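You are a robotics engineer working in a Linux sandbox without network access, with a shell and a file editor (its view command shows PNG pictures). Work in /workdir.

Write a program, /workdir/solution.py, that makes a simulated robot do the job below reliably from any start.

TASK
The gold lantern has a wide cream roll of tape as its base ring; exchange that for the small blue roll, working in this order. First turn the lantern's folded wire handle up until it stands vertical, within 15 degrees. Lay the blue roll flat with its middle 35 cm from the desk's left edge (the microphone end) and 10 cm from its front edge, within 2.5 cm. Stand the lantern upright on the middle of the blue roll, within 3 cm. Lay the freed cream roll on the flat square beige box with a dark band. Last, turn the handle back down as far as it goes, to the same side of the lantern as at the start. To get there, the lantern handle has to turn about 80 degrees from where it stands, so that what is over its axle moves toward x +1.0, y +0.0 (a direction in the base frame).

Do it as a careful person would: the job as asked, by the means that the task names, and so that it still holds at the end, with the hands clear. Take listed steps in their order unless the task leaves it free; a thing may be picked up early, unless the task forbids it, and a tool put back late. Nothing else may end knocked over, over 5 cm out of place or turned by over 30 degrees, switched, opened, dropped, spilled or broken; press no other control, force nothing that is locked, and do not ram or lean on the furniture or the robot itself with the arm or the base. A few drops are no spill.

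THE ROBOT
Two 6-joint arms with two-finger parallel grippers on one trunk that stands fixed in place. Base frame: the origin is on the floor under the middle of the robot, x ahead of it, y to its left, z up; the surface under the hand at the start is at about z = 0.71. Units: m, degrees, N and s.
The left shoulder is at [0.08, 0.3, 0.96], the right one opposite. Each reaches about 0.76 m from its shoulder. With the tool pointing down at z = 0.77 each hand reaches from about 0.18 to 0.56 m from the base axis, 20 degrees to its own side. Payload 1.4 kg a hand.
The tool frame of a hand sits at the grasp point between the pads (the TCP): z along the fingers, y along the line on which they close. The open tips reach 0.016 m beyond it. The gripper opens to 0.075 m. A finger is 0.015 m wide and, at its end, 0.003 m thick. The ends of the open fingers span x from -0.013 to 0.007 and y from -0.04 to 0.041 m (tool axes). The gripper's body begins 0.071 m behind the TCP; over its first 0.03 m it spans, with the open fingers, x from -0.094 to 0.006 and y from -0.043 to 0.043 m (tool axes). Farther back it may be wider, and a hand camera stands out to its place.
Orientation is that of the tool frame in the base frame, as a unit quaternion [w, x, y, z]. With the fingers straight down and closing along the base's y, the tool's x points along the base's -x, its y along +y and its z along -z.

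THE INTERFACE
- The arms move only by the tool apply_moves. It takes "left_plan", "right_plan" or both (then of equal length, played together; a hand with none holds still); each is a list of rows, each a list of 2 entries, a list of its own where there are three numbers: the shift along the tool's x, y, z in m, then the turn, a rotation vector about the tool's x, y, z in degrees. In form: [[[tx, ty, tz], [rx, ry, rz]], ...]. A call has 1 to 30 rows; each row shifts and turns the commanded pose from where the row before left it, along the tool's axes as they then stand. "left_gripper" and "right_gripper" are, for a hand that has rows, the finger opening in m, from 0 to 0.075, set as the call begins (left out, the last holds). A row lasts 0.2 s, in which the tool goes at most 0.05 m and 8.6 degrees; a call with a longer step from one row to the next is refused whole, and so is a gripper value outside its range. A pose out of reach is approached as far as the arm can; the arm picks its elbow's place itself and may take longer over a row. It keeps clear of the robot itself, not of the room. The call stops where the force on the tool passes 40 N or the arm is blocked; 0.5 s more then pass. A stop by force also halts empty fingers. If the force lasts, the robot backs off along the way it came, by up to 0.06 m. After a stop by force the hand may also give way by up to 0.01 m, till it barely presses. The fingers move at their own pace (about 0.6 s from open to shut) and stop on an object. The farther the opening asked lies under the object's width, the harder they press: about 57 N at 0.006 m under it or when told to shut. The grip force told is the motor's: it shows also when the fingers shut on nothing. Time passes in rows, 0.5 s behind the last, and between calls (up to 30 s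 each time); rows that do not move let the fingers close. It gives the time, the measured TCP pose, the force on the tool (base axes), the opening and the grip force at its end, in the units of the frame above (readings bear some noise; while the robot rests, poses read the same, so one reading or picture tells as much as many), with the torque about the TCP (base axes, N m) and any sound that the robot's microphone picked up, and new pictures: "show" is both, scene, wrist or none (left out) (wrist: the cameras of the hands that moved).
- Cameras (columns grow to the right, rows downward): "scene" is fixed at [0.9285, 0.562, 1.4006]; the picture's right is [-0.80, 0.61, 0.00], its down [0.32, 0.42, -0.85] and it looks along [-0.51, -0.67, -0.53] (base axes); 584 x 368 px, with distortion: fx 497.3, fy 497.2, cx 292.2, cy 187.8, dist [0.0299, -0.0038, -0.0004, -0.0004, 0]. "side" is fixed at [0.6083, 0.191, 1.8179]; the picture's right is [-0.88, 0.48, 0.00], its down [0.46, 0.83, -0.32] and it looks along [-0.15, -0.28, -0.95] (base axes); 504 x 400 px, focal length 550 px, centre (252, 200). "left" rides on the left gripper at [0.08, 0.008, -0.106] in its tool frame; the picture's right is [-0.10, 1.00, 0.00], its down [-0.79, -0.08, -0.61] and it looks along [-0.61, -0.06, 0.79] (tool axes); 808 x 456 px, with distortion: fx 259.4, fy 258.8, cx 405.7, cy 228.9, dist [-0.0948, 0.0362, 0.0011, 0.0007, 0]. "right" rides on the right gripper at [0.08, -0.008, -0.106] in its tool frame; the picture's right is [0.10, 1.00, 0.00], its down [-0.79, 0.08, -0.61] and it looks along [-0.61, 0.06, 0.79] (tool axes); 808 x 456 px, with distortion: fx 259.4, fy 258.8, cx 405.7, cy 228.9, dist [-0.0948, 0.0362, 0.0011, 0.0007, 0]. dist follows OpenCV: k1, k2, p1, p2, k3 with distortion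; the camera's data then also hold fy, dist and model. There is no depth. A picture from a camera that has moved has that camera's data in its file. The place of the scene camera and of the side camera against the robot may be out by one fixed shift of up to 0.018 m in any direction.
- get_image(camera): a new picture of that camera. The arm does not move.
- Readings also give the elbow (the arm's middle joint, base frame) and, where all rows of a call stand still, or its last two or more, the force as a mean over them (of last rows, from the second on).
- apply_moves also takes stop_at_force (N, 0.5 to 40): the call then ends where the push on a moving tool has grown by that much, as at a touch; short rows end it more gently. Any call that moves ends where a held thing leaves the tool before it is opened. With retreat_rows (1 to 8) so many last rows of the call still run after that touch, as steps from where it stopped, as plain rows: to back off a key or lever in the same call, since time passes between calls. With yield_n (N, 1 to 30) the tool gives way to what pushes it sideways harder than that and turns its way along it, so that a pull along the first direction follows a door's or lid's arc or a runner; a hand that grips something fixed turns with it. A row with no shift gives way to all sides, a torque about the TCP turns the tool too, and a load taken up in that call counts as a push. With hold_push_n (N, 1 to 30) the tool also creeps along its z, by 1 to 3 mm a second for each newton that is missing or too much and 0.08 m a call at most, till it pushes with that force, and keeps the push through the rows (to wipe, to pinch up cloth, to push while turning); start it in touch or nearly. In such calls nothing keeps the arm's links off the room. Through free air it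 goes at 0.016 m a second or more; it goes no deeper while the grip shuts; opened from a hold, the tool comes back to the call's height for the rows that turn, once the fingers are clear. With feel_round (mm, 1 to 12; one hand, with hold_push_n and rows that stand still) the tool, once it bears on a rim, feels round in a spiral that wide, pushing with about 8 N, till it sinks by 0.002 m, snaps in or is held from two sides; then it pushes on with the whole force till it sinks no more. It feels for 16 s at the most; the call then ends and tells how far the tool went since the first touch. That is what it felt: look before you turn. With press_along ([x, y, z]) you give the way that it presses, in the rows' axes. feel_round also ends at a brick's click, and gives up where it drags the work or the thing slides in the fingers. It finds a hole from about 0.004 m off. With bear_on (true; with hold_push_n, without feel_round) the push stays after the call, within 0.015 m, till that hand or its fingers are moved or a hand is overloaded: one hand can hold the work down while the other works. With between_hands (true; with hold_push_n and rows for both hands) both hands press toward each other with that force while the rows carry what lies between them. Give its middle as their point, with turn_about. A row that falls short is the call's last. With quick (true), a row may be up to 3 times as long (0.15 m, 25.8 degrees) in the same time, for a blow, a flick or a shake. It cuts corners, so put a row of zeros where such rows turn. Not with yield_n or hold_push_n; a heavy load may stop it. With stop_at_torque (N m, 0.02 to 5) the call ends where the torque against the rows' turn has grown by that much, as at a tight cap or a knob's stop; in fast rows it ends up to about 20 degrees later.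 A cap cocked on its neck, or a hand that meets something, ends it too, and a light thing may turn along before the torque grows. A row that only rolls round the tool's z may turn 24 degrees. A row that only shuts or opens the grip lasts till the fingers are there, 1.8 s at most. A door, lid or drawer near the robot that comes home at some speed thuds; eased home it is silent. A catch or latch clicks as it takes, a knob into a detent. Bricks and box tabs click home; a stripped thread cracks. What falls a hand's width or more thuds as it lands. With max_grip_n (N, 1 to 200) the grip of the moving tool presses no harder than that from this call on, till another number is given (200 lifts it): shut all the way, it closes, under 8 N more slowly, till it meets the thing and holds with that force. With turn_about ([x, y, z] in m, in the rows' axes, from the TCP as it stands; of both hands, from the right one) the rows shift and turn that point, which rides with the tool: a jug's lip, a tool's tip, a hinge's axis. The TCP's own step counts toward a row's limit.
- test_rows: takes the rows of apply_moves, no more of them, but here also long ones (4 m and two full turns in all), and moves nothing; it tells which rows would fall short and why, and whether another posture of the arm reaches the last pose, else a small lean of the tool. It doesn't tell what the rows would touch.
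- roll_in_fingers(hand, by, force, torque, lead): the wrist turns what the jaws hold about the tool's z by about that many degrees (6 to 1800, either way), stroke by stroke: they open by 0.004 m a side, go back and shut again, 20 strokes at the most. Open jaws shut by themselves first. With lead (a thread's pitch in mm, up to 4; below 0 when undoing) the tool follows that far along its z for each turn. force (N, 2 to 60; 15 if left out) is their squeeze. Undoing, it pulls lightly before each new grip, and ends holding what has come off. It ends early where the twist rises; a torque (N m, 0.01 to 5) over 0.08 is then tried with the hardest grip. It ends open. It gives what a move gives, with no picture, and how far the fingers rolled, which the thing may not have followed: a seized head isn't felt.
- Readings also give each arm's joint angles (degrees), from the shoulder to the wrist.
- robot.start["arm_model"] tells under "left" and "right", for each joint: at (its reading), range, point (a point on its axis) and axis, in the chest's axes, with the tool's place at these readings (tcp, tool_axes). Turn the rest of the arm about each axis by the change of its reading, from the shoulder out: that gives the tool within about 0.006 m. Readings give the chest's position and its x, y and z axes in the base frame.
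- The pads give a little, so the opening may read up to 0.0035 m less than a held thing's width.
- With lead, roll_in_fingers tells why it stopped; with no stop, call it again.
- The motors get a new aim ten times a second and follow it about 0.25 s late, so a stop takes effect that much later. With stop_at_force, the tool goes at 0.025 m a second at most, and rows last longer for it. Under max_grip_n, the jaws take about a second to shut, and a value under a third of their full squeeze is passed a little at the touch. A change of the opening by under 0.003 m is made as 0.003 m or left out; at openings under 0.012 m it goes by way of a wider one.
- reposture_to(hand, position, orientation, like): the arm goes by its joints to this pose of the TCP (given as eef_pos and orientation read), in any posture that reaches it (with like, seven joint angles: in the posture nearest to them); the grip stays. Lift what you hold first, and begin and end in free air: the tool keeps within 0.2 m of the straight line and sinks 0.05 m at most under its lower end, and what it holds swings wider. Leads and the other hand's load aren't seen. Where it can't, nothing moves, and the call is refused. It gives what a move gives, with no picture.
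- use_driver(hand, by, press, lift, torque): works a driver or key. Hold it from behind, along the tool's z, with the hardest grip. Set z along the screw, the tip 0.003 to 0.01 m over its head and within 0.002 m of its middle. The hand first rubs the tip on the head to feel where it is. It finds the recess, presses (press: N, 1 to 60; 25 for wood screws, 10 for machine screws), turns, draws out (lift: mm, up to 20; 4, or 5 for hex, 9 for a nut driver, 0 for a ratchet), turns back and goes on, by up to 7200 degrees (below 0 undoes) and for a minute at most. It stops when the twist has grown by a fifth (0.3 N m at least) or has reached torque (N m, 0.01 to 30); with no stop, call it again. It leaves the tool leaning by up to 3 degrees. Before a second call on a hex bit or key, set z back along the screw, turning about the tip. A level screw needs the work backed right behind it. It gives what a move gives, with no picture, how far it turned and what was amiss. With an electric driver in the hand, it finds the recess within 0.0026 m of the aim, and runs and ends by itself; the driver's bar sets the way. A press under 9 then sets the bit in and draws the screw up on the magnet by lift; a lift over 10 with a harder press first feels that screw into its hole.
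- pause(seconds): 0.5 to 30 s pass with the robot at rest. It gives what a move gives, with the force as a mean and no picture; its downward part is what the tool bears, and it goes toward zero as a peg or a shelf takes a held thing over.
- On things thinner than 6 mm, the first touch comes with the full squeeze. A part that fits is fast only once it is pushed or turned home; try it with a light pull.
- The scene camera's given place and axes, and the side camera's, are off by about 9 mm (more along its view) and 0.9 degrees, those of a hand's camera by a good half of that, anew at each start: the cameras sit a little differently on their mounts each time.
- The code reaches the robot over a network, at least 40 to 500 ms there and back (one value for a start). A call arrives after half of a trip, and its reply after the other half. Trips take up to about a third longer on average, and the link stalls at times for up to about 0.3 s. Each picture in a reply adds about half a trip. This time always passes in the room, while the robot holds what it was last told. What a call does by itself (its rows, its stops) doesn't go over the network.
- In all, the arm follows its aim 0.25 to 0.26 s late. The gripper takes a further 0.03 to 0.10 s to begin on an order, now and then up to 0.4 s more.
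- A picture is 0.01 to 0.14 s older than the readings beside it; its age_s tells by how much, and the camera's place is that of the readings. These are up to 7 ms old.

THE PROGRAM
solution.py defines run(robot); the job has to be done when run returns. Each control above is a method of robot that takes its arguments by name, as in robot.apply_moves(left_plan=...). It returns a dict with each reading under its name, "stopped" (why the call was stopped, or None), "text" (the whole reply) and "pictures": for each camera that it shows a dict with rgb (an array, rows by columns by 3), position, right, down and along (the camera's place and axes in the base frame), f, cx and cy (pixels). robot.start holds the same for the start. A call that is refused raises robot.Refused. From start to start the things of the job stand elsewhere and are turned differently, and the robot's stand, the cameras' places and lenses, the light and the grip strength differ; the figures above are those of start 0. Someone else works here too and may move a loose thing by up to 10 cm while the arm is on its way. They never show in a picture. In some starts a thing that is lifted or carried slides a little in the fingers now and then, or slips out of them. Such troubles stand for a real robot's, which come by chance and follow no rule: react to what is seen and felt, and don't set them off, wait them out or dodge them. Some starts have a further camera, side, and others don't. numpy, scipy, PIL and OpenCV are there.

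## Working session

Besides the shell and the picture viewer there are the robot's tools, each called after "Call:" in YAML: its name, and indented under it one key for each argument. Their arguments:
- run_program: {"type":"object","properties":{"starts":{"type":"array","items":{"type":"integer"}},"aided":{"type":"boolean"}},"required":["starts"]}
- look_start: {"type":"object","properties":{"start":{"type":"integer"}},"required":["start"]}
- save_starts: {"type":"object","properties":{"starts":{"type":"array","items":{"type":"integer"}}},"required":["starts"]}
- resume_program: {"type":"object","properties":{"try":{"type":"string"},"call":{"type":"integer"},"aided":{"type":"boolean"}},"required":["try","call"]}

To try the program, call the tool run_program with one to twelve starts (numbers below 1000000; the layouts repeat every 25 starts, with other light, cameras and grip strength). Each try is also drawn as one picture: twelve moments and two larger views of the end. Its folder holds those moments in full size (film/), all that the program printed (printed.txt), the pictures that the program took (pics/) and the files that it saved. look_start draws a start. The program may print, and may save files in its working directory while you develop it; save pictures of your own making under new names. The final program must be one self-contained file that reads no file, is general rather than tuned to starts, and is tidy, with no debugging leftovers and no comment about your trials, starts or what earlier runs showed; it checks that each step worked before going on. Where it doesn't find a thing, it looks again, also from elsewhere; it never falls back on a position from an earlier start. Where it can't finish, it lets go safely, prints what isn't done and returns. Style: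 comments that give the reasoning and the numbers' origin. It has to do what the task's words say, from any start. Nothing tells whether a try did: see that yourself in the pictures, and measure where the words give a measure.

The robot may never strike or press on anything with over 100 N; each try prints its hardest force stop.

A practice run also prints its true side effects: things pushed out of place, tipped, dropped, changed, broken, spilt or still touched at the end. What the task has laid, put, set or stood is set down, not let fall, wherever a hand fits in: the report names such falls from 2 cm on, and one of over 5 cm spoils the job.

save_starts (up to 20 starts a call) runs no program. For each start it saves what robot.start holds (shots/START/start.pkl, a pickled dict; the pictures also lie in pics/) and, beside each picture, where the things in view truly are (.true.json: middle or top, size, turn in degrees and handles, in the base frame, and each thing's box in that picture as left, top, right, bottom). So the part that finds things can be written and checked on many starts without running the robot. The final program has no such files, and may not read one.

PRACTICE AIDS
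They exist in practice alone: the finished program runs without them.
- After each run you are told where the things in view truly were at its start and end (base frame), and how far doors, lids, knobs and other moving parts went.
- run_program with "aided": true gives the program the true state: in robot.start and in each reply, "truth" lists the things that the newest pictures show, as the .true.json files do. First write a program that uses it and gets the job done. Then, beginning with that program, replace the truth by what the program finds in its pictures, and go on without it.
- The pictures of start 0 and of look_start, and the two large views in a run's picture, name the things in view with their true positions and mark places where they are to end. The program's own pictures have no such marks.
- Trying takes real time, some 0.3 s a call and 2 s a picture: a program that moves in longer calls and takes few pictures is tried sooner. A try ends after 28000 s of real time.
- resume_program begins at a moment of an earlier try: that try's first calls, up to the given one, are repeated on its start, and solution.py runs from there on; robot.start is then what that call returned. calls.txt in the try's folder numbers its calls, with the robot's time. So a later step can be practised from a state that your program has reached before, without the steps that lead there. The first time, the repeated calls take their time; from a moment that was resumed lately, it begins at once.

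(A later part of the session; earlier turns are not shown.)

```bash
cd /workdir; wc -l src/*.py; cat src/p4.py
```

```text
  153 src/p1.py
  252 src/p2.py
  355 src/p3.py
  595 src/p4.py
 1355 total
# ---------------------------------------------------------------- the job

# What is to be kept clear of on this desk, from its front left corner.
FIXTURES = np.array([
    rod([.085, -.277, .128], [.185, -.095, .183], .033),    # microphone
    post([.035, -.098, 0], .115, .035),                     # its clamp
    rod([.035, -.098, .09], [.27, -.068, .118], .022),      # its arm
    rod([.26, -.068, .14], [.175, -.113, .19], .035),       # its forearm
    post([.21, .055, 0], .19, .09),                         # headset
    post([.321, -.324, 0], .172, .042),                     # tumbler
    rod([.372, -.57, .115], [.372, -.41, .115], .042),      # phone
    rod([.40, -.90, .11], [.40, -.59, .11], .075),          # small screen
    rod([.44, -.60, 0], [1.0, -.60, 0], 2),                 # large screen and all behind it
    post([.207, -1.0, 0], .048, .06),                       # trackball
    post([.089, -1.02, 0], .025, .055)])                    # palm pad

WORK_AREA = np.array([-0.01, 0.34, -0.62, 0.30])
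SIZES = {"blue": (BLUE_HEIGHT, BLUE_RADIUS), "cream": (CREAM_HEIGHT, CREAM_RADIUS),
         "box": (BOX_HEIGHT, 1.2 * BOX_HALF), "lantern": (DISH_HEIGHT, DISH_RADIUS)}
LANTERN_WEIGHT = 4.5        # N, as the arm's sag tells it
WIRE_GAP, CAGE_GAP = 0.045, 0.014
WIRE_SEAT = np.array([-0.004, 0, -0.005])   # the wire's place between the fingers, tool axes
# A load's foot goes this high: the lantern clears the cream roll, a roll clears the box even
# if it has slid down to the fingertips, and nothing that slips out falls far.
CARRY_HEIGHT = 0.042
UPRIGHT = 5.0               # an upright lantern measures under 2 degrees, one on an edge over 10
ATTEMPTS = 5


def apart(one, other):
    return np.linalg.norm((one - other)[:2])


def around(point, reach):
    return np.repeat(point[:2], 2) + reach * np.array([-1, 1, -1, 1])


def yaw_of(frame):
    return np.degrees(np.arctan2(frame[1, 0], frame[0, 0]))


def lean_of(frame):
    return np.degrees(np.arccos(min(frame[2, 2], 1)))


def doubt_of(lantern):
    """One view places a leaning lantern about three times worse than an upright one."""
    return 3 if lean_of(lantern) > UPRIGHT else 1


def astride(lantern, angle, spot, skew, tilt, heading):
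    """The tool's pose with the wire between its fingers, `spot` degrees round the bend from
    its top, and with the pads turned by `skew` out of the loop's plane."""
    point = vector(0, -HANDLE_HALF * np.sin(np.radians(spot)),
                   HANDLE_LENGTH - HANDLE_BEND * (1 - np.cos(np.radians(spot))))
    rotation = turn("X", spot) @ facing(heading, tilt, -np.sign(heading) * skew)
    handle = lantern @ pose(AXLE_HEIGHT * UP, turn("Y", -angle))
    return handle @ pose(point, rotation) @ pose(-WIRE_SEAT)


def backed(tool, distance=0.055):
    return tool @ pose(-distance * UP)


class Job:
    def __init__(self, robot):
        self.robot = robot
        self.right, self.left = Arm(robot, "right"), Arm(robot, "left")
        self.arm = self.right       # the one at work; the other waits at home
        self.left_edge = None       # the desk's
        self.goal = None            # the blue roll's
        self.first_place = None     # the lantern's, on the mat
        self.sank = False           # whether it last came down lower than it should have
        self.places = {}            # the pose of the middle of each thing's foot
        self.handle = None          # its angle, positive to the side where it lay at first

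    def at(self, name):
        return self.places[name][:3, 3]

    def other(self, arm):
        return self.left if arm is self.right else self.right

    # Getting about.

    def obstacles(self, arm, without=()):
        found = [*(FIXTURES + np.eye(8)[1] * self.left_edge), *self.other(arm).at_home()[1]]
        found += [post(self.at(name), *SIZES[name]) for name in self.places if name not in without]
        if "lantern" in self.places and "lantern" not in without:
            foot = self.at("lantern")
            found += [post(foot * [1, 1, 0], foot[2] + DISH_HEIGHT + 0.003, CREAM_RADIUS),
                      post(foot, RING_HEIGHT + 0.008, RING_RADIUS + 0.002)]
            if "handle" not in without:
                wire = place(self.places["lantern"], handle_points(self.handle, 7))
                found += [rod(*ends, 0.006) for ends in pieces(wire[[0, *range(3, 10), -1]])]
        return found

    def travel(self, goal, without=(), cargo=(), step=0.03):
        arm = self.arm
        way, room = arm.route(goal, self.obstacles(arm, without), arm.grip or arm.gap, cargo)
        if room.min() < min(TIGHT, room[0] - TIGHT):
            raise Trouble("no clear way for the hand")
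        return arm.follow(way[1:], step)

    def go_home(self):
        self.travel(self.arm.at_home()[0])

    def best_arm(self, plan):
        """Stay with the arm at work, unless it is cramped and the other has more room.
        plan(arm) gives the room and the way to do a thing; this gives the way."""
        room, way = plan(self.arm)
        if room < 0.012 and plan(self.other(self.arm))[0] > max(room + 0.006, TIGHT):
            self.go_home()
            self.arm = self.other(self.arm)
            for heading in (-30, 0, 30):    # a few views set its model right
                self.look_at(self.at("lantern"), 0.36, heading, 15)
            room, way = plan(self.arm)
        if room < TIGHT:
            raise Trouble("neither hand has room for it")
        return way

    def look_at(self, target, distance, heading, tilt):
        """Look from as near to this direction as there is room for.  The target is put 17
        degrees over the picture's middle, clear of the fingers."""
        arm = self.arm
        headings, tilts, leans, distances = grid(np.arange(-120, 121, 15), (0, 15, 30, 45),
                                                 (-30, -15, 0, 15, 30), (1, 1.25, 1.5))
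        rotations = facing(headings, tilts, leans)
        sight = arm.mount[:3, :3] @ [0, -0.29, 0.96]
        aimed = arm.mount[:3, 3] + distance * distances[:, None] * sight
        tools = pose(target - (rotations @ aimed[..., None])[..., 0], rotations)
        turned = np.degrees(Rotation.from_matrix(rotations @ facing(heading, tilt).T).magnitude())
        scores = (np.minimum(arm.room(tools, self.obstacles(arm), OPEN), COMFORT)
                  - 0.0002 * turned - 0.015 * distances)
        arm.grip = OPEN
        self.travel(tools[scores.argmax()])
        arm.regain_aim()
        return arm.look()

    # Finding things.

    def survey(self):
        """Raise both hands over everything, and get the bearings of the mat and the desk.
        Until the mat is found, places are in the base frame, with z from the desk top."""
        right, left = self.right, self.left
        for arm, over in ((left, [0.30, 0.42, 0.34]), (right, [0.34, -0.22, 0.32])):
            arm.assume_mat(np.zeros(3))
            arm.follow([pose([*arm.tool[:2, 3], 0.32], facing(0, 15)), pose(over, facing(0, 20))])
            arm.home = arm.joints
        for y, heading in ((-0.10, 35), (-0.35, -25), (-0.22, 0), (None, None)):
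            if right.find_mat():
                break
            if y is None:
                raise Trouble("the desk mat is not to be seen")
            right.assume_mat(np.zeros(3))
            right.follow([pose([0.32, y, 0.34], facing(heading, 15))])
        for name in ("lantern", "blue", "box"):
            self.spot(name, right.picture)
        left.errors[:4], left.doubt[:4, :4] = right.errors[:4], right.doubt[:4, :4]
        self.find_left_edge()
        self.goal = np.array([DESK_FRONT + GOAL_FROM_FRONT, self.left_edge - GOAL_FROM_LEFT, 0])

    def find_left_edge(self):
        """Look down at the desk's front edge, from where both the mat and the corner show."""
        arm, outline, rows, score = self.left, corner_outline(), [], 0
        for y in (0.25, 0.32, 0.20, 0.40):
            arm.follow(glide(arm.tool, pose([-0.03, y, 0.32], facing(0, 10)), 4)[1:])
            picture = arm.look()
            if picture.mat_support < 45:    # half the usual: the camera's place is in doubt
                continue
            scores, places = picture.search(picture.light, outline, (-0.008, 0.008, 0.15, 0.9))
            rows.append(maximum_filter1d(scores[0].max(0), 3))
            # Other things pass for the corner in one view; they shift from view to view.
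            mean = gaussian_filter1d(np.mean(np.sort(rows, 0)[-2:], 0), 1.5)
            edge, score = places[0, 0, mean.argmax(), 1], mean.max()
            if len(rows) > 1 and score > 0.75:
                break
        arm.follow(glide(arm.tool, arm.at_home()[0], 4)[1:])
        if score < 0.5:
            raise Trouble("the desk's left edge is not to be seen")
        # Blur moves the edges of the bright desk into the dark, on the mat's side and this.
        self.left_edge = edge - 0.005

    def spot(self, name, picture):
        """Find a thing in the newest picture and note its place; tells whether it was there."""
        if name == "lantern":
            return self.spot_lantern(picture)
        return self.spot_box(picture) if name == "box" else self.spot_roll(name, picture)

    def spot_roll(self, name, picture, foot=None):
        """With a foot given, only near that place.  A roll scores over 0.5, other things on
        the desk up to 0.4."""
        channel, outline = ((picture.blue, blue_outline()) if name == "blue"
                            else (picture.light, cream_outline()))
        area, z = (WORK_AREA, 0.008) if foot is None else (around(foot, 0.025), foot[2])
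        (x, y, _), score = best_place(*picture.search(channel, outline + z * UP, area))
        if score < (0.46 if foot is None else 0.4):
            return False
        if foot is None and name == "cream":
            # Its size in the picture tells whether it lies on the box; blur adds 4 mm.
            change, _ = self.arm.measure(picture, channel, lambda c: outline + [x, y, z] + c,
                                         [0.01] * 3, 15, least=np.inf)
            z = MAT_TOP + BOX_HEIGHT * (z + change[2] - 0.004 > MAT_TOP + 0.6 * BOX_HEIGHT)
        elif foot is None:
            on_box = "box" in self.places and apart(self.at("box"), [x, y, 0]) < BOX_HALF
            z = MAT_TOP * (y < 0) + BOX_HEIGHT * on_box
        foot = np.array([x, y, z])
        if name == "blue":
            outline = blue_outline(picture.camera[:3, 3] - foot)
        change, _ = self.arm.measure(picture, channel, lambda c: outline + foot + [*c, 0],
                                     [0.01, 0.01], 15, least=0.2)
        self.places[name] = pose(foot + [*change, 0])
        return True

    def spot_box(self, picture, area=WORK_AREA, least=0.5):
        """The beige part of its lid is bright, and the band beside it is bluish.  It scores
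        0.55 to 0.8, the trackball up to 0.44."""
        lift, band, yaws = MAT_TOP * UP, BOX_HALF - BOX_BAND, np.arange(0, 360, 6)
        lid, strip = lid_outline(-BOX_HALF, band), lid_outline(band, BOX_HALF)
        scores, places = picture.search(picture.light, lid + lift, area, yaws, 0.003)
        banded, _ = picture.search(picture.blue, strip + lift, area, yaws, 0.003)
        (x, y, yaw), score = best_place(0.6 * scores + 0.4 * banded, places)
        if score < least:
            return False

        def frame(change):
            return pose(lift + [x + change[0], y + change[1], 0], turn("Z", yaw + change[2]))

        change, _ = self.arm.measure(picture, picture.light, lambda c: place(frame(c), lid),
                                     [0.01, 0.01, 3], 15, least=0.2)
        self.places["box"] = frame(change)
        return True

    def spot_glow(self, picture):
        """The lantern's place, the height it stands at and its lean, or None.  Its ring and its
        bulb together score over 0.5, other things up to 0.42."""
        lift, bulb_height, maps = 0.02 * UP, (BULB_LOW + BULB_HIGH) / 2, []
        for outline in (circle(RING_RADIUS, RING_HEIGHT), circle(BULB_RADIUS + 0.001, bulb_height)):
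            scores, places = picture.search(picture.light, outline + lift, WORK_AREA)
            maps.append((scores + picture.search(-picture.gold, outline + lift, WORK_AREA)[0]) / 4)
        ring, bulb = maps
        # After a slip it may lean on a roll, by up to 20 degrees: the ring is then 33 mm aside.
        (middle, score), axis = best_place(ring + bulb, places), UP
        askew, askew_score = best_place(maximum_filter(ring, 33) + bulb, places)
        leans = askew_score > score + 0.08
        if leans:
            top, _ = best_place(ring - (abs(places - askew).max(-1) > 0.033), places)
            middle, score = askew, askew_score
            axis = UP + (top - askew) / (RING_HEIGHT - bulb_height)
        if score < 0.48:
            return None
        foot = middle + lift + bulb_height * (UP - axis)
        stance = pose(foot, spin(np.degrees(np.cross(UP, axis))))
        glow = glow_outline((np.linalg.inv(stance) @ picture.camera)[:3, 3])[:, ::-1]
        spread = [0.01, 0.01, 0.004, 4, 4, 0] if leans else [0.01, 0.01, 0.012, 0, 0, 0]
        change, _ = self.arm.measure(picture, picture.gold,
                                     lambda c: place(stance @ twist(c), glow), spread, 15)
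        return stance @ twist(change)

    def spot_lantern(self, picture):
        """Find the glow, and then the yaw and the handle's angle that put the wire on gold."""
        stance, known = self.spot_glow(picture), "lantern" in self.places
        if stance is None:
            return False
        yaws, angles = np.arange(-90, 90, 3.0), np.arange(-86, 87, 2.0)
        # Seen edge on, the loop fits nearly as well turned; favour the yaw that it had.
        bias = 0.002 * abs(yaws[:, None]) * known
        if known:
            yaws += yaw_of(self.places["lantern"])
        scores = search_handle(picture, stance, yaws, angles) - bias
        if scores.max() < 0.27:
            return False
        yaw, angle = yaws[scores.argmax() // len(angles)], angles[scores.argmax() % len(angles)]
        if not known and angle < 0:
            yaw, angle = yaw + 180, -angle
        sway = doubt_of(stance)
        return self.track_lantern(picture, stance @ pose(rotation=turn("Z", yaw)), angle,
                                  [0.004, 0.004, 0.003, sway, sway, 3, 4])

    def track_lantern(self, picture, lantern, angle, spread, pivot=0.0):
        """Fit glow and wire, with this much doubt in x, y, z, three turns and the angle.  The
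        turns are about a point at the height `pivot`."""
        eye = (np.linalg.inv(lantern) @ picture.camera)[:3, 3]
        glow = glow_outline(eye)[:, ::-1]

        def frame(change):
            return lantern @ pose(pivot * UP) @ twist(change[:6]) @ pose(-pivot * UP)

        def outline(change):
            return place(frame(change), np.vstack([glow, handle_outline(angle + change[6], eye)]))
< truncated lines 295-305 >
            views = [(self.at(name) + [-0.03, 0, 0.08], 0.30, heading, 20) for heading in headings]
        elif name in self.places:
            views = [(self.at(name), 0.30, heading, 15) for heading in (0, 50, -40)]
        views += [(np.array([0.12, y, 0]), 0.42, heading, 15)
                  for heading in (0, 50) for y in (-0.2, -0.4, 0.0)]
        for view in views:
            if self.spot(name, self.look_at(*view)):
                return
        raise Trouble(f"the {name} is not to be seen")

    # The handle.

    def choose_wire_grip(self, lanterns, angles, spots, skews, weight=0.0):
        """The way to take the wire that leaves the most room all along.  The pads should face
        the way the wire goes; a folded handle can only be had from above, with them skewed."""
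        spot, folded, upright, tilt, heading = grid(
            spots, (-55, -45, -35), skews, range(-30, 61, 15), (90, -90))

        def grips(lantern, angle, i=slice(None)):
            skew = upright[i] + (folded[i] - upright[i]) * angle / HANDLE_STOP
            return astride(lantern, angle, spot[i], skew, tilt[i], heading[i])

        def plan(arm):
            tools = [grips(*pair) for pair in zip(lanterns, angles)]
            tools += [backed(tools[0]), backed(tools[-1])]
            room = arm.room(np.array(tools), self.obstacles(arm, ("handle",)), WIRE_GAP,
                            weight=weight).min(0)
            best = np.argmax(np.minimum(room, COMFORT) - 0.00015 * (
                abs(spot) + 1.5 * abs(tilt) + abs(folded + 35) + abs(upright - skews[0]) / 2))
            return room[best], lambda lantern, angle: grips(lantern, angle, best)

        return self.best_arm(plan)

    def reach_wire(self, grip):
        """Bring the fingers astride the wire, looking again on the way in."""
        arm = self.arm
        arm.find_fingers()
        arm.grip = WIRE_GAP
        self.travel(backed(grip(self.places["lantern"], self.handle)))
        spread = np.array([0.002, 0.002, 0.001, 0.3, 0.3, 2, 2]) * doubt_of(self.places["lantern"])
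        for distance in (0.025, 0):
            if not (self.track_lantern(arm.look(), self.places["lantern"], self.handle, spread)
                    and arm.move(backed(grip(self.places["lantern"], self.handle), distance))):
                self.let_go_of_wire()
                return False
        return True

    def let_go_of_wire(self):
        self.arm.set_grip(WIRE_GAP)
        self.arm.follow([backed(self.arm.tool)], 0.012)

    def swing_handle(self, end):
        """Lead the wire along its arc between fingers that do not quite close on it, so that
        a millimetre's error does not drag the lantern."""
        grip = self.choose_wire_grip([self.places["lantern"]] * 5, np.linspace(self.handle, end, 5),
                                     (0, 30, 60, -30, -60), (30, 0, 15, 45))
        if not self.reach_wire(grip):
            return
        arm = self.arm
        arm.set_grip(CAGE_GAP)
        lantern, start = self.places["lantern"], self.handle
        # The wire trails by its play in the fingers, so they go a little past its stop.
        beyond = end + np.sign(end - start) * (2.3 if end else 0.0)
        for leg in pieces(np.linspace(start, beyond, int(abs(beyond - start) / 15) + 2)):
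            arm.follow([grip(lantern, angle) for angle in np.linspace(*leg, 5)[1:]], 0.008)
        arm.follow([grip(lantern, beyond)], 0.004)
        self.handle = end
        self.let_go_of_wire()

    def turn_handle(self, end, within):
        for _ in range(ATTEMPTS):
            self.find("lantern")
            if abs(self.handle - end) < within:
                return
            self.swing_handle(end)
        raise Trouble("the handle does not follow")

    # Carrying.

    def carry(self, name, put, target, weight=0.0):
        """Lift what the fingers hold to the carrying height, level, and take it to above the
        target, where the tool's pose is `put`.  Tells whether it is still held."""
        arm, (height, radius), start = self.arm, SIZES[name], self.places[name]
        hold, held = np.linalg.inv(start) @ arm.tool, arm.gap
        rim = circle(radius - height / 2, height / 2)[::4, 0]
        cargo = vector(*place(np.linalg.inv(hold), rim).T, height / 2)
        lifted = pose([*start[:2, 3], CARRY_HEIGHT], turn("Z", yaw_of(start))) @ hold
        low_things = [other for other in self.places if other == name or other != "lantern"]
        going = (arm.move(lifted, 0.008, 0.004, weight)
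                 and self.travel(raised(put, CARRY_HEIGHT - target[2]), low_things, cargo, 0.01))
        self.places[name] = arm.tool @ np.linalg.inv(hold)
        return going and arm.gap > held - 0.003

    def choose_roll_grip(self, name, target, width, opening, leeway):
        """The tool's pose for taking a roll, from its middle, and the pose for putting it down.
        Where the arm hardly reaches the target, the roll may stop short of it by `leeway`."""
        height, radius = SIZES[name]
        walls = [0] if name == "blue" else [-1, 1]
        tilts, sides, headings = np.meshgrid(np.arange(15, 66, 5), walls, np.arange(-120, 121, 10),
                                             indexing="ij")
        rotations = facing(headings, tilts)
        seat = vector(0, sides * (radius - width / 2), 0.007)
        level = height * np.interp(tilts, [35, 55], [0.5, 0.8])    # a flat hand needs more room
        grips = pose(vector(0, 0, level) - (rotations @ seat[..., None])[..., 0], rotations)

        def plan(arm):
            """Tilt and side stay; the heading may change on the way, as the roll is round."""
            obstacles = self.obstacles(arm, (name,) if name == "blue" else (name, "box"))

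            def room_at(foot):
                tools = np.array([pose(foot + lift * UP) @ grips for lift in (0, 0.06)])
                return np.minimum(arm.room(tools, obstacles, opening).min(0), COMFORT)

            nearer = place(arm.base(arm.errors), SHOULDER[None] * [1, arm.side, 1])[0] - target
            nearer *= np.array([1, 1, 0]) / np.hypot(*nearer[:2])
            here = room_at(self.at(name))
            before, after = headings[..., None], headings[..., None, :]
            for short in np.unique(np.linspace(0, leeway, 3)):
                there = room_at(target + short * nearer)
                room = np.minimum(here[..., None], there[..., None, :])
                scores = (room + 0.2 * (here[..., None] + there[..., None, :])
                          - 0.0002 * abs(tilts - 35)[..., None]
                          - 0.00004 * (abs(before - after) + abs(before) + abs(after)))
                scores[room < room.max() - 0.004] = -np.inf
                best = tilt, side, first, last = np.unravel_index(scores.argmax(), scores.shape)
                if room[best] > 0.01:
                    break
            return room[best], (grips[tilt, side, first],
                                pose(target + short * nearer) @ grips[tilt, side, last])

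        return self.best_arm(plan)

    def move_roll(self, name, target, leeway=0.0):
        """One try at taking a roll to a place."""
        # The blue roll goes between the fingers whole; the cream one is taken by its wall.
        width = 2 * BLUE_RADIUS if name == "blue" else CREAM_RADIUS - CREAM_HOLE
        opening = min(width + 0.03, OPEN)
        take, put = self.choose_roll_grip(name, target, width, opening, leeway)
        arm = self.arm
        arm.find_fingers()
        arm.grip = opening
        self.travel(raised(pose(self.at(name)) @ take, 0.07))
        # Look again on the way in, in case it has been moved.  The camera of a flat hand soon
        # comes too low to see the roll's top.
        for lift in (0.035, 0.012):
            high = (arm.tool @ arm.mount)[2, 3] > self.at(name)[2] + SIZES[name][0] + 0.022
            if high and not self.spot_roll(name, arm.look(), self.at(name)):
                arm.follow([raised(arm.tool, 0.04)], 0.012)
                return
            arm.move(raised(pose(self.at(name)) @ take, lift))
        arm.move(pose(self.at(name)) @ take, 0.006, 0.003)
        arm.set_grip(0)
        if abs(arm.gap - width) < 0.006 and self.carry(name, put, target):
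            arm.look()
            arm.move(raised(put, 0.024), within=0.003)
            if arm.gap > width - 0.006:
                arm.set_down(put)
            self.places[name] = pose(target)
        arm.set_grip(opening)
        arm.follow([raised(arm.tool, 0.06)], 0.012)

    def move_lantern(self, foot):
        """One try at taking the lantern by its handle to a place."""
        # Square to the desk, the handle would pass the microphone's tip by 8 mm; turned by
        # 20 degrees and set 4 mm to the right, it has over 20.
        start, target = self.places["lantern"], foot + [0, -0.004, 0]
        end = pose(target, turn("Z", 20 + 180 * round((yaw_of(start) - 20) / 180)))
        # The fingers come nearly level, so that one passes under the wire and bears it.
        grip = self.choose_wire_grip([start, raised(start, 0.02), raised(end, 0.03), end],
                                     [self.handle] * 4, (0,), (72, 60), LANTERN_WEIGHT)
        if not self.reach_wire(grip):
            return
        arm = self.arm
        arm.set_grip(0)
        # The grip tips it by up to 5 degrees, which puts its foot 2 cm aside, and it may slide.
        # So stop that far short of the microphone, and see how it hangs before going on.
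        short = grip(pose([0, -0.02, 0]) @ end, self.handle)
        if (abs(arm.gap - 2 * WIRE_RADIUS) < 0.003
                and self.carry("lantern", short, target, LANTERN_WEIGHT)):
            for height in (0.016, 0.012):
                self.track_lantern(arm.look(), self.places["lantern"], self.handle,
                                   [0.003, 0.004, 0.003, 4, 4, 5, 2], AXLE_HEIGHT + HANDLE_LENGTH)
                hold = np.linalg.inv(self.places["lantern"]) @ arm.tool
                arm.move(raised(end @ hold, height), 0.004, 0.003, LANTERN_WEIGHT)
                self.places["lantern"] = arm.tool @ np.linalg.inv(hold)
                if arm.gap < WIRE_RADIUS:   # it has slipped out
                    break
            else:
                arm.set_down(end @ hold)
                self.places["lantern"] = end
                self.sank = arm.tool[2, 3] < (end @ hold)[2, 3] - BLUE_HEIGHT / 2
        self.let_go_of_wire()

    # The five steps.  Each looks first, and ends only when a look has shown it done.

    def raise_handle(self):
        self.turn_handle(0, 6)
        self.first_place = self.at("lantern") * [1, 1, 0] + MAT_TOP * UP
        self.places["cream"] = pose(self.first_place)

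    def lay_blue(self):
        for _ in range(ATTEMPTS):
            self.find("blue")
            if apart(self.at("blue"), self.goal) < 0.013:
                return
            self.move_roll("blue", self.goal)
        raise Trouble("the blue roll does not get to its place")

    def stands_on_blue(self, within):
        """The dish hides the roll, and one view tells a height only to 1 cm.  So it is the
        height at which the lantern was felt to come down that shows the roll to be there."""
        return (apart(self.at("lantern"), self.at("blue")) < within
                and lean_of(self.places["lantern"]) < UPRIGHT and not self.sank)

    def blue_lies_ready(self):
        seen = (self.spot("blue", self.arm.picture)
                or self.spot("blue", self.look_at(self.at("blue"), 0.30, 0, 15)))
        return seen and apart(self.at("blue"), self.goal) < 0.02

    def stand_lantern(self):
        for _ in range(2 * ATTEMPTS):
            self.turn_handle(0, 8)
            if self.stands_on_blue(0.016):
                return
            if not self.blue_lies_ready():
                if apart(self.at("lantern"), self.goal) < 0.16:
                    # It hides the roll or is in its way, so put it back as it stood.
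                    on_cream = apart(self.at("cream"), self.first_place) < 0.03
                    self.move_lantern(self.first_place + on_cream * CREAM_HEIGHT * UP)
                    continue
                self.lay_blue()
            self.move_lantern(self.at("blue") + BLUE_HEIGHT * UP)
        raise Trouble("the lantern does not get onto the blue roll")

    def lay_cream(self):
        for _ in range(ATTEMPTS):
            self.find("cream")
            foot, seen = self.at("cream"), False
            if "box" in self.places and apart(foot, self.at("box")) < 0.1:
                # Should the box have been moved, enough of it shows from under the roll.
                picture = self.arm.picture
                picture.hide(foot + np.vstack([circle(CREAM_RADIUS + 0.002, z)[:, 0]
                                               for z in (0, CREAM_HEIGHT)]))
                seen = self.spot_box(picture, around(foot, 0.11), 0.34)
                if foot[2] > MAT_TOP and apart(foot, self.at("box")) < 0.027:
                    return
            if not seen and foot[2] == MAT_TOP:
                self.find("box")
            self.move_roll("cream", self.at("box") + BOX_HEIGHT * UP, 0.02)
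        raise Trouble("the cream roll does not get onto the box")

    def fold_handle(self):
        for _ in range(ATTEMPTS):
            self.turn_handle(HANDLE_STOP, 3.5)
            if self.stands_on_blue(0.025):
                return
            self.stand_lantern()
        raise Trouble("the lantern does not stay on the blue roll")

    def get_clear(self):
        """Set down what is held, and take the hand out of the way as far as there is room."""
        arm = self.arm
        try:
            if arm.grip == 0:
                arm.set_down(raised(arm.tool, -0.008))
            if arm.grip < WIRE_GAP:
                arm.set_grip(min(arm.gap + 0.03, OPEN))
                arm.follow([backed(arm.tool)], 0.012)
            if self.left_edge is not None:
                self.go_home()
        except (Trouble, self.robot.Refused) as trouble:
            print(f"The hand stays where it is: {trouble}.")


def run(robot):
    job = Job(robot)
    steps = [(job.survey, "find the desk's edges"),
             (job.raise_handle, "turn the handle up"),
             (job.lay_blue, "lay the blue roll in its place"),
             (job.stand_lantern, "stand the lantern on the blue roll"),
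             (job.lay_cream, "lay the cream roll on the box"),
             (job.fold_handle, "turn the handle back down")]
    # Each step begins with a look, so after a trouble it can be taken up again.
    troubles = 0
    while steps and troubles < 3:
        try:
            steps[0][0]()
            steps.pop(0)
        except (Trouble, robot.Refused, np.linalg.LinAlgError) as trouble:
            print(f"Trouble: {trouble}.")
            troubles += 1
            job.get_clear()
    job.get_clear()
    if steps:
        print("Not done: " + "; ".join(words for _, words in steps) + ".")
```

```bash
cd /workdir; ls runs | tail -20; ls runs/032_start8; sed -n 1,60p runs/032_start8/log.txt | cut -c1-220; sed -n 1,40p runs/032_start8/calls.txt | cut -c1-200
```

```text
023_start229
024_start223
024_start228
025_start223
026_start223
027_start223
028_start223
029_start223
030_start211
030_start223
030_start228
030_start32
030_start40
030_start8
031_start32
032_start211
032_start223
032_start32
032_start40
032_start8
calls.txt
film
film.png
log.pkl
log.txt
pics
printed.txt
solution.py
>survey #0 t0
  mat True [ 0.458  0.105  0.    43.472] [ 0.448  0.106 45.   ]
  lantern [122 -128 19] err[13 0 -9] tilt 0.6 yaw -2.2 h 83.4 sup [0.4  0.53 0.2 ] 0.57/0.40 true t0 y0 h80.0
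  spot blue True 0.56 sup 0.31 [49 -350 3] err[0 -3 0]
  spot box False 0.47 sup 0.31 
  pic1 l mat 109 jump[-26 -3 0][2.7 0.4 0. ] tcp[-7 250 325] q[ -7. -14. 104.  83.  -8. -50.]
  pic2 l mat 116 jump[-1 1 -2][0.1 0.2 0.2] tcp[-27 320 324] q[  2. -27. 113.  87.  -9. -41.]
  pic3 l mat 98 jump[-2 2 -1][-0.   0.  -0.1] tcp[-30 201 322] q[-20.  -5.  98.  85. -11. -64.]
= None bl[49 -347 3] cr[108 -128 3] bo[251 -192 3] la[108 -128 28] yaw0 h80.0
>find lantern #10 t25.1
  route to [-11 -150 241] room [57 39 39] dev [0] cpu 0.0
  pic4 r mat 60 jump[2 -4 2][-0.4  0.8 -0.1] tcp[-7 -152 241] q[ 33.  41.  60.  45.  -6. -73.]
  lantern [109 -124 25] err[0 3 -3] tilt 0.8 yaw 0.0 h 80.2 sup [0.46 0.55 0.37] 0.69/0.51 true t0 y0 h80.0
>swing_handle 0 #12 t29.9
  fingers 2 [4 -1 -8] [ 0.2 -0.2  0. ]
  route to [-74 -81 119] room [40 31 34] dev [0] cpu 0.0
  pic5 r mat 43 jump[0 -5 7][-0.4  0.2 -0.7] tcp[-64 -81 117] q[ 49.  39. 106.  -4.  26. -66.]
  lantern [111 -126 26] err[2 1 -2] tilt 0.7 yaw -0.4 h 79.8 sup [0.52 0.31 0.31] 0.69/0.51 true t0 y0 h80.0
  move [-53 -94 100] miss [2 2 2 5 2] 
  pic6 r mat 23 jump[0 -1 0][ 0.  -0.  -0.1] tcp[-53 -94 102] q[ 48.  43. 104.  -6.  25. -67.]
  lantern [111 -128 26] err[3 -1 -2] tilt 0.7 yaw -0.3 h 80.0 sup [0.47 0.36 0.26] 0.69/0.51 true t0 y0 h80.0
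  move [-38 -106 82] miss [3 3 2] 
  grip 0.014 gap 0.014 bl[49 -347 3] cr[108 -128 3] bo[251 -192 3] la[108 -128 28] yaw0 h80.0
  grip 0.045 gap 0.045 bl[49 -347 3] cr[108 -128 3] bo[252 -191 3] la[108 -128 28] yaw0 h-0.4
  !! turned lantern dial 120.0 119.6 call 28
= None bl[49 -347 3] cr[108 -128 3] bo[252 -191 3] la[108 -128 28] yaw0 h-0.4
>find lantern #29 t57.5
  route to [-31 -156 240] room [28 28 29] dev [0] cpu 0.0
  pic7 r mat 67 jump[-1 4 1][0.4 0.3 0.6] tcp[-29 -151 240] q[ 29.  44.  54.  51. -13. -45.]
  lantern [112 -124 24] err[3 4 -4] tilt 0.3 yaw -1.6 h -1.1 sup [0.3  0.51 0.21] 0.68/0.56 true t0 y0 h-0.4
>find blue #31 t61.3
  route to [-62 -318 137] room [30 30 32] dev [0] cpu 0.0
  pic8 r mat 109 jump[-3 0 -3][-0.5 -0.  -0.3] tcp[-62 -318 142] q[ 14.  55.  57.  35.  -5. -33.]
  spot blue True 0.64 sup 0.32 [49 -348 3] err[0 0 0]
>move_roll blue #33 t64.5
  fingers 4 [5 -1 -9] [ 0.3 -0.1  0. ]
  route to [43 -345 91] room [34 34 38] dev [0] cpu 0.0
  pic9 r mat 32 jump[3 1 0][ 0.   0.1 -0. ] tcp[41 -345 87] q[ 14.  70.  60. -14. -11.  -3.]
  spot blue True 0.61 sup 0.41 [48 -343 3] err[-1 4 0]
  move [42 -341 56] miss [2 1 2 3 2] 
  move [42 -341 33] miss [3 1] 
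  move [42 -341 21] miss [1] 
  grip 0 gap 0.0598 bl[48 -348 4] cr[108 -128 3] bo[252 -191 3] la[108 -128 28] yaw0 h-0.4
  move [42 -341 60] miss [11 5 4] 
  route to [92 68 60] room [39 14 17] dev [77] cpu 1.9
  pic10 r mat 42 jump[1 -7 -2][0.2 0.7 0.2] tcp[93 65 66] q[ 51.  65.  76. -27.  -5.   0.]
  move [92 68 42] miss [9 2] 
  down [57 67 41 36 35 30 26 21 21 20] goal [18] bl[103 71 1]t1 cr[108 -128 3] bo[252 -191 3] la[108 -128 28] yaw0 h-0.4
  grip 0.075 gap 0.0749 bl[103 71 0] cr[108 -128 3] bo[252 -191 3] la[108 -128 28] yaw0 h-0.4
= None bl[103 71 0] cr[108 -128 3] bo[252 -191 3] la[108 -128 28] yaw0 h-0.4
>find blue #59 t113.4
  route to [-12 65 138] room [14 14 46] dev [0] cpu 0.0
  pic11 r mat 49 jump[-1 4 -3][ 0.3  0.2 -0. ] tcp[-10 71 147] q[54. 51. 64. 34.  3.  9.]
  spot blue True 0.85 sup 0.26 [105 74 0] err[2 3 0]
>find lantern #61 t115.6
  route to [-30 -151 238] room [46 35 35] dev [0] cpu 0.0
  pic12 r mat 56 jump[0 1 2][-0.2 -0.6  0.2] tcp[-30 -151 241] q[ 30.  42.  59.  47. -13. -45.]
  lantern [113 -125 24] err[5 3 -4] tilt 0.4 yaw -3.3 h 0.8 sup [0.29 0.64 0.26] 0.63/0.63 true t0 y0 h-0.4
spot blue True 0.87 sup 0.34 [102 72 0] err[-1 2 0]
>move_lantern #63 t118.7
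1 2.7 s apply_moves
2 5.5 s apply_moves
3 5.7 s get_image
4 18.0 s apply_moves
5 18.2 s get_image
6 19.8 s apply_moves
7 20.1 s get_image
8 22.1 s apply_moves
9 22.3 s get_image
10 25.1 s apply_moves
11 29.9 s apply_moves
12 30.2 s get_image
13 33.4 s apply_moves
14 33.6 s get_image
15 35.2 s apply_moves
16 35.5 s get_image
17 37.1 s apply_moves
18 38.1 s apply_moves
19 39.0 s apply_moves
20 40.8 s apply_moves
21 43.0 s apply_moves
22 45.0 s apply_moves
23 46.9 s apply_moves
24 48.9 s apply_moves
25 50.6 s apply_moves
26 52.5 s apply_moves
27 53.5 s apply_moves
28 55.2 s apply_moves
29 57.5 s apply_moves
30 61.3 s apply_moves
31 61.6 s get_image
32 64.5 s apply_moves
33 64.8 s get_image
34 67.8 s apply_moves
35 68.1 s get_image
36 69.7 s apply_moves
37 70.7 s apply_moves
38 71.6 s apply_moves
39 72.8 s apply_moves
40 73.8 s apply_moves
```

```bash
cd /workdir; cat dev/hooks.py; ls dev
```

```text
# ======== dev hooks ========
import pickle,traceback,time,functools
np.set_printoptions(precision=3,suppress=True,linewidth=220)
class D: txt=[];pics=[];T={};M=None;moves=[];depth=0;calls=0;time=0;job=None
def say(*a): D.txt.append('  '*D.depth+' '.join(str(x) for x in a))
def tomat(p): return turn('Z',D.M[2]).T@(np.array(p,float)-[D.M[0],D.M[1],.71])
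NAMES={'blue':'insulating tape','cream':'masking tape','box':'sealed box of bass strings','lantern':'table lantern'}
HALF={'blue':.0095,'cream':.0125,'box':.007,'lantern':.067}
def mm(v): return '['+' '.join(str(int(round(x*1e3))) for x in v)+']'
def state():
    if not D.T: return ''
    return ' '.join(f"{k[:2]}{mm(tomat(D.T[n]['centre'])-[0,0,HALF[k]])}"+(f"t{D.T[n].get('tilt')}" if D.T[n].get('tilt') else '') for k,n in NAMES.items() if n in D.T)+f" yaw{D.T['table lantern']['yaw']+90-D.M[2]:.0f} h{D.T['lantern handle']['now']}"
def note(r):
    for t in r.get('truth') or []:
        o=D.T.get(t['name']);D.T[t['name']]=t
        if o and D.M is not None:
            if 'now' in t and t['name']!='lantern handle' and abs(o['now']-t['now'])>.04: say('!! turned',t['name'],o['now'],t['now'],'call',D.calls)
            if t['name'] not in('lantern dial','lantern handle') and 'centre' in t:
                d=np.subtract(t['centre'],o['centre'])
                if np.linalg.norm(d)>.004 and (D.job.arm.grip>0 or t['name'] not in NAMES.values() or 'box' in t['name']): say('!! moved',t['name'],mm(turn('Z',D.M[2]).T@d),'call',D.calls)
class Spy:
    def __init__(s,r):
        s.r=r;s.start=r.start;s.Refused=r.Refused;note(r.start)
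        if D.T:
            L=D.T['table lantern'];yaw=L['yaw']+90
            D.M=np.r_[(np.r_[L['centre'][:2],0]-turn('Z',yaw)@[.108,-.128,0])[:2],yaw]
    def __getattr__(s,n):
        def f(**k):
            r=getattr(s.r,n)(**k);note(r);D.calls+=1;D.last=r;D.time=r.get('time_s',D.time)
            if r.get('stopped') or 'short' in r['text']: say('!!',D.calls,r.get('stopped'),[l for l in r['text'].split('\n') if 'short' in l])
            for l in r['text'].split('\n'):
                if 'sound' in l or 'heard' in l: say('!!',l)
            return r
        return f
def wrap(cls,name,after=None,head=False):
    f=getattr(cls,name)
    @functools.wraps(f)
    def g(s,*a,**k):
        if head: say(f'>{name}',*[x for x in a if isinstance(x,(str,int,float))],f'#{D.calls} t{D.time}');D.depth+=1
        t=time.process_time()
        try: r=f(s,*a,**k)
        finally:
            if head: D.depth-=1
        D.cpu=time.process_time()-t
        if after: after(s,r,*a,**k)
        return r
    setattr(cls,name,g)
def a_photo(s,r):
    d=dict(D.last['pictures'][s.name]);j=D.job
    D.pics.append(dict(arm=s.name,data=d,joints=s.joints.copy(),gap=s.gap,errors=s.errors.copy(),doubt=s.doubt.copy(),fingers=s.fingers.copy(),mount=s.mount,T=dict(D.T),places=dict(j.places),handle=j.handle,call=D.calls,stack=[f.name for f in traceback.extract_stack() if f.name not in('g','a_photo','run','<module>')][-4:]));D.before=s.tool
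def a_look(s,r):
    D.pics[-1]['camera']=r.camera;b=between(D.before,s.tool)
    say(f'pic{len(D.pics)-1} {s.name[0]} mat {r.mat_support:.0f} jump{mm(b[:3])}{b[3:].round(1)} tcp{mm(s.tool[:3,3])} q{s.joints.round()}')
def err(s,name):
    n=NAMES[name]
    if n not in D.T: return mm(s.at(name))
    c=place(s.places[name],np.array([[0,0,HALF[name]]]))[0]
    return mm(s.at(name))+' err'+mm(c-tomat(D.T[n]['centre']))
def a_spot(s,r,name,*a,**k):
    if name!='lantern' or not r: say('spot',name,bool(r),f'{D.score:.2f} sup {D.sup:.2f}'+(f' wire {D.hscore:.2f}' if name=='lantern' else ''),err(s,name) if r else '')
def a_track(s,r,*a):
    if not r: say('track FAIL',np.round(D.sups,2));return
    R=s.places['lantern'][:3,:3];T=D.T
    say('lantern',err(s,'lantern'),f'tilt {np.degrees(np.arccos(min(1,R[2,2]))):.1f} yaw {np.degrees(np.arctan2(R[1,0],R[0,0])):.1f} h {s.handle:.1f} sup',np.round(D.sups,2),f'{D.score:.2f}/{D.hscore:.2f}',f"true t{T['table lantern']['tilt']} y{T['table lantern']['yaw']+90-D.M[2]:.0f} h{T['lantern handle']['now']}" if T else '')
def a_meas(s,r,*a,**k): D.sup=r[1].mean();q=r[1];D.sups=(q[:30].mean(),q[30:60].mean(),q[60:].mean()) if len(q)>60 else 0
def a_send(s,r,*a,**k): pass
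def a_follow(s,r,tools,*a,**k):
    if s.grip==CAGE_GAP and len(tools)==1 and D.T and D.T['lantern handle']['now']>60: say('fold t',D.T['table lantern']['tilt'],'h',D.T['lantern handle']['now'],'miss',mm(s.tool[:3,3]-tools[-1][:3,3]),between(tools[-1],s.tool)[3:].round(1))
    D.moves.append((s.name,s.aim.copy(),s.joints.copy(),s.weight,bool(r),D.calls,s.grip,s.joints_for(np.array(tools))));D.z=getattr(D,'z',[])+[s.tool[2,3]];D.miss=getattr(D,'miss',[])+[np.linalg.norm(between(s.tool,tools[-1])[:3])]
def a_move(s,r,goal,*a,**k): say('move',mm(goal[:3,3]),'miss',mm(D.miss[-5:]),'' if r else 'STOPPED');D.miss=[]
def a_route(s,r,goal,*a): say('route to',mm(goal[:3,3]),'room',mm(r[1][[0,r[1].argmin(),-1]]),'dev',mm([np.linalg.norm(r[0][:,:3,3]-np.linspace(r[0][0,:3,3],goal[:3,3],len(r[0])),axis=1).max()]),f'cpu {D.cpu:.1f}')
def a_fing(s,r): b=between(np.eye(4),s.fingers);say('fingers',len(s.backdrops),mm(b[:3]),b[3:].round(1))
def a_grip(s,r,o): say('grip',o,'gap',s.gap,state())
def a_down(s,r,*a): say('down',mm(D.z[-10:]),'goal',mm([a[0][2,3]]),state())
def a_end(s,r,*a,**k): say('=',getattr(s,'choice',None) and np.round(s.choice,3),state())
_bp=best_place;_sh=search_handle;D.score=D.hscore=D.sup=0
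def best_place(*a): r=_bp(*a);D.score=r[1];return r
def search_handle(*a): r=_sh(*a);D.hscore=r.max();return r
for n,f in[('photograph',a_photo),('look',a_look),('measure',a_meas),('follow',a_follow),('move',a_move),('route',a_route),('find_fingers',a_fing),('set_grip',a_grip),('set_down',a_down)]: wrap(Arm,n,f)
wrap(Job,'spot_roll',a_spot);wrap(Job,'spot_box',lambda s,r,*a:a_spot(s,r,'box'));wrap(Job,'spot_lantern',lambda s,r,*a:a_spot(s,r,'lantern'));wrap(Job,'track_lantern',a_track)
wrap(Job,'__init__',lambda s,r,robot:setattr(D,'job',s))
for n in('find',): wrap(Job,n,None,True)
for n in('survey','swing_handle','move_roll','move_lantern','go_home'):
    if hasattr(Job,n): wrap(Job,n,a_end,True)
wrap(Arm,'find_mat',lambda s,r:say('mat',r,s.errors[:4],D.M))
wrap(Job,'get_clear',a_end,True)
FAKE=globals().get('FAKE')
if FAKE=='lantern':
    _fo=Arm.follow
    def _f(s,tools,*a,**k):
        if s.weight and len(tools)>20 and not getattr(D,'faked',0):
            D.faked=1;fr=.15+.8*np.random.default_rng(int(s.robot.start['pictures']['left']['rgb'].sum())).random()
            _fo(s,tools[:int(len(tools)*fr)],*a,**k);s.grip=.02;t=s.tool
            _fo(s,[backed(t,.045)],.044,0.0);s.grip=0;_fo(s,[raised(backed(t,.02),.01)],.01);say('!! faked',round(fr,2),state());return False
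        return _fo(s,tools,*a,**k)
    Arm.follow=_f
if FAKE.startswith('blue'):
    _lb=Job.lay_blue;_bm=Job.blue_lies_ready
    def _l(s):
        _lb(s)
        if not getattr(D,'faked',0):
            D.faked=1;k=s.places['blue'];s.move_roll('blue',s.goal+[-.035,.085,0] if FAKE=='blue2' else s.goal+[-.03,-.04,0]);s.places['blue']=k;say('!! faked',state());D.skip=FAKE=='blue2'
    def _b(s):
        if D.skip: D.skip=0;return True
        return _bm(s)
    Job.lay_blue=_l;Job.blue_lies_ready=_b
if FAKE=='block':
    _se=Arm.send
    def _s(s,rows,**o):
        if s.weight and s.grip==0 and not getattr(D,'faked',0):
            D.n=getattr(D,'n',0)+1
            if D.n>=int(s.robot.start['pictures']['left']['rgb'].sum())%7+2: o['stop_at_force']=0.5
        r=_se(s,rows,**o)
        if o and r['stopped']: D.faked=1;say('!! faked',D.n,state())
        return r
    Arm.send=_s
_run=run
_print=print
def print(*a): _print(*a);say('!!',*a)
def run(robot):
    try: _run(Spy(robot))
    except BaseException as e:
        say(traceback.format_exc());print('EXC',repr(e))
    finally:
        say('END',state(),'left_edge',D.job.left_edge,'calls',D.calls,'pics',len(D.pics),'cpu',round(time.process_time()))
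        open('log.txt','w').write('\n'.join(D.txt)+'\n')
        for p in D.pics: p['data']['rgb']=cv2.imencode('.png',p['data']['rgb'])[1]
        pickle.dump(dict(pics=D.pics,moves=D.moves,M=D.M,start=robot.start),open('log.pkl','wb'))
H.py
K.py
an2.py
an3.py
an4.py
arrive.py
base.py
blk.py
brief.sh
build.sh
crop223.png
e1.py
e2.py
e3.py
final_v1.py
final_v2.py
fing.py
fing2.py
hooks.py
kin.py
m_023_start223.png
m_023_start228.png
mic32.png
micclear.py
mont.py
mounts.pkl
ortho.py
ov.png
over.py
overlay.py
poses.pkl
prof.py
shape.py
t1.py
t10.py
t11.py
t12.py
t13.py
t14.py
t15.py
t16.py
t17.py
t18.py
t19.py
t2.py
t20.py
t21.py
t22.py
t23.py
t24.py
t25.py
t26.py
t27.py
t28.py
t3.py
t4.py
t5.py
t6.py
t7.py
t8.py
t9.py
trunk.pkl
vis0.py
zoom.py
```

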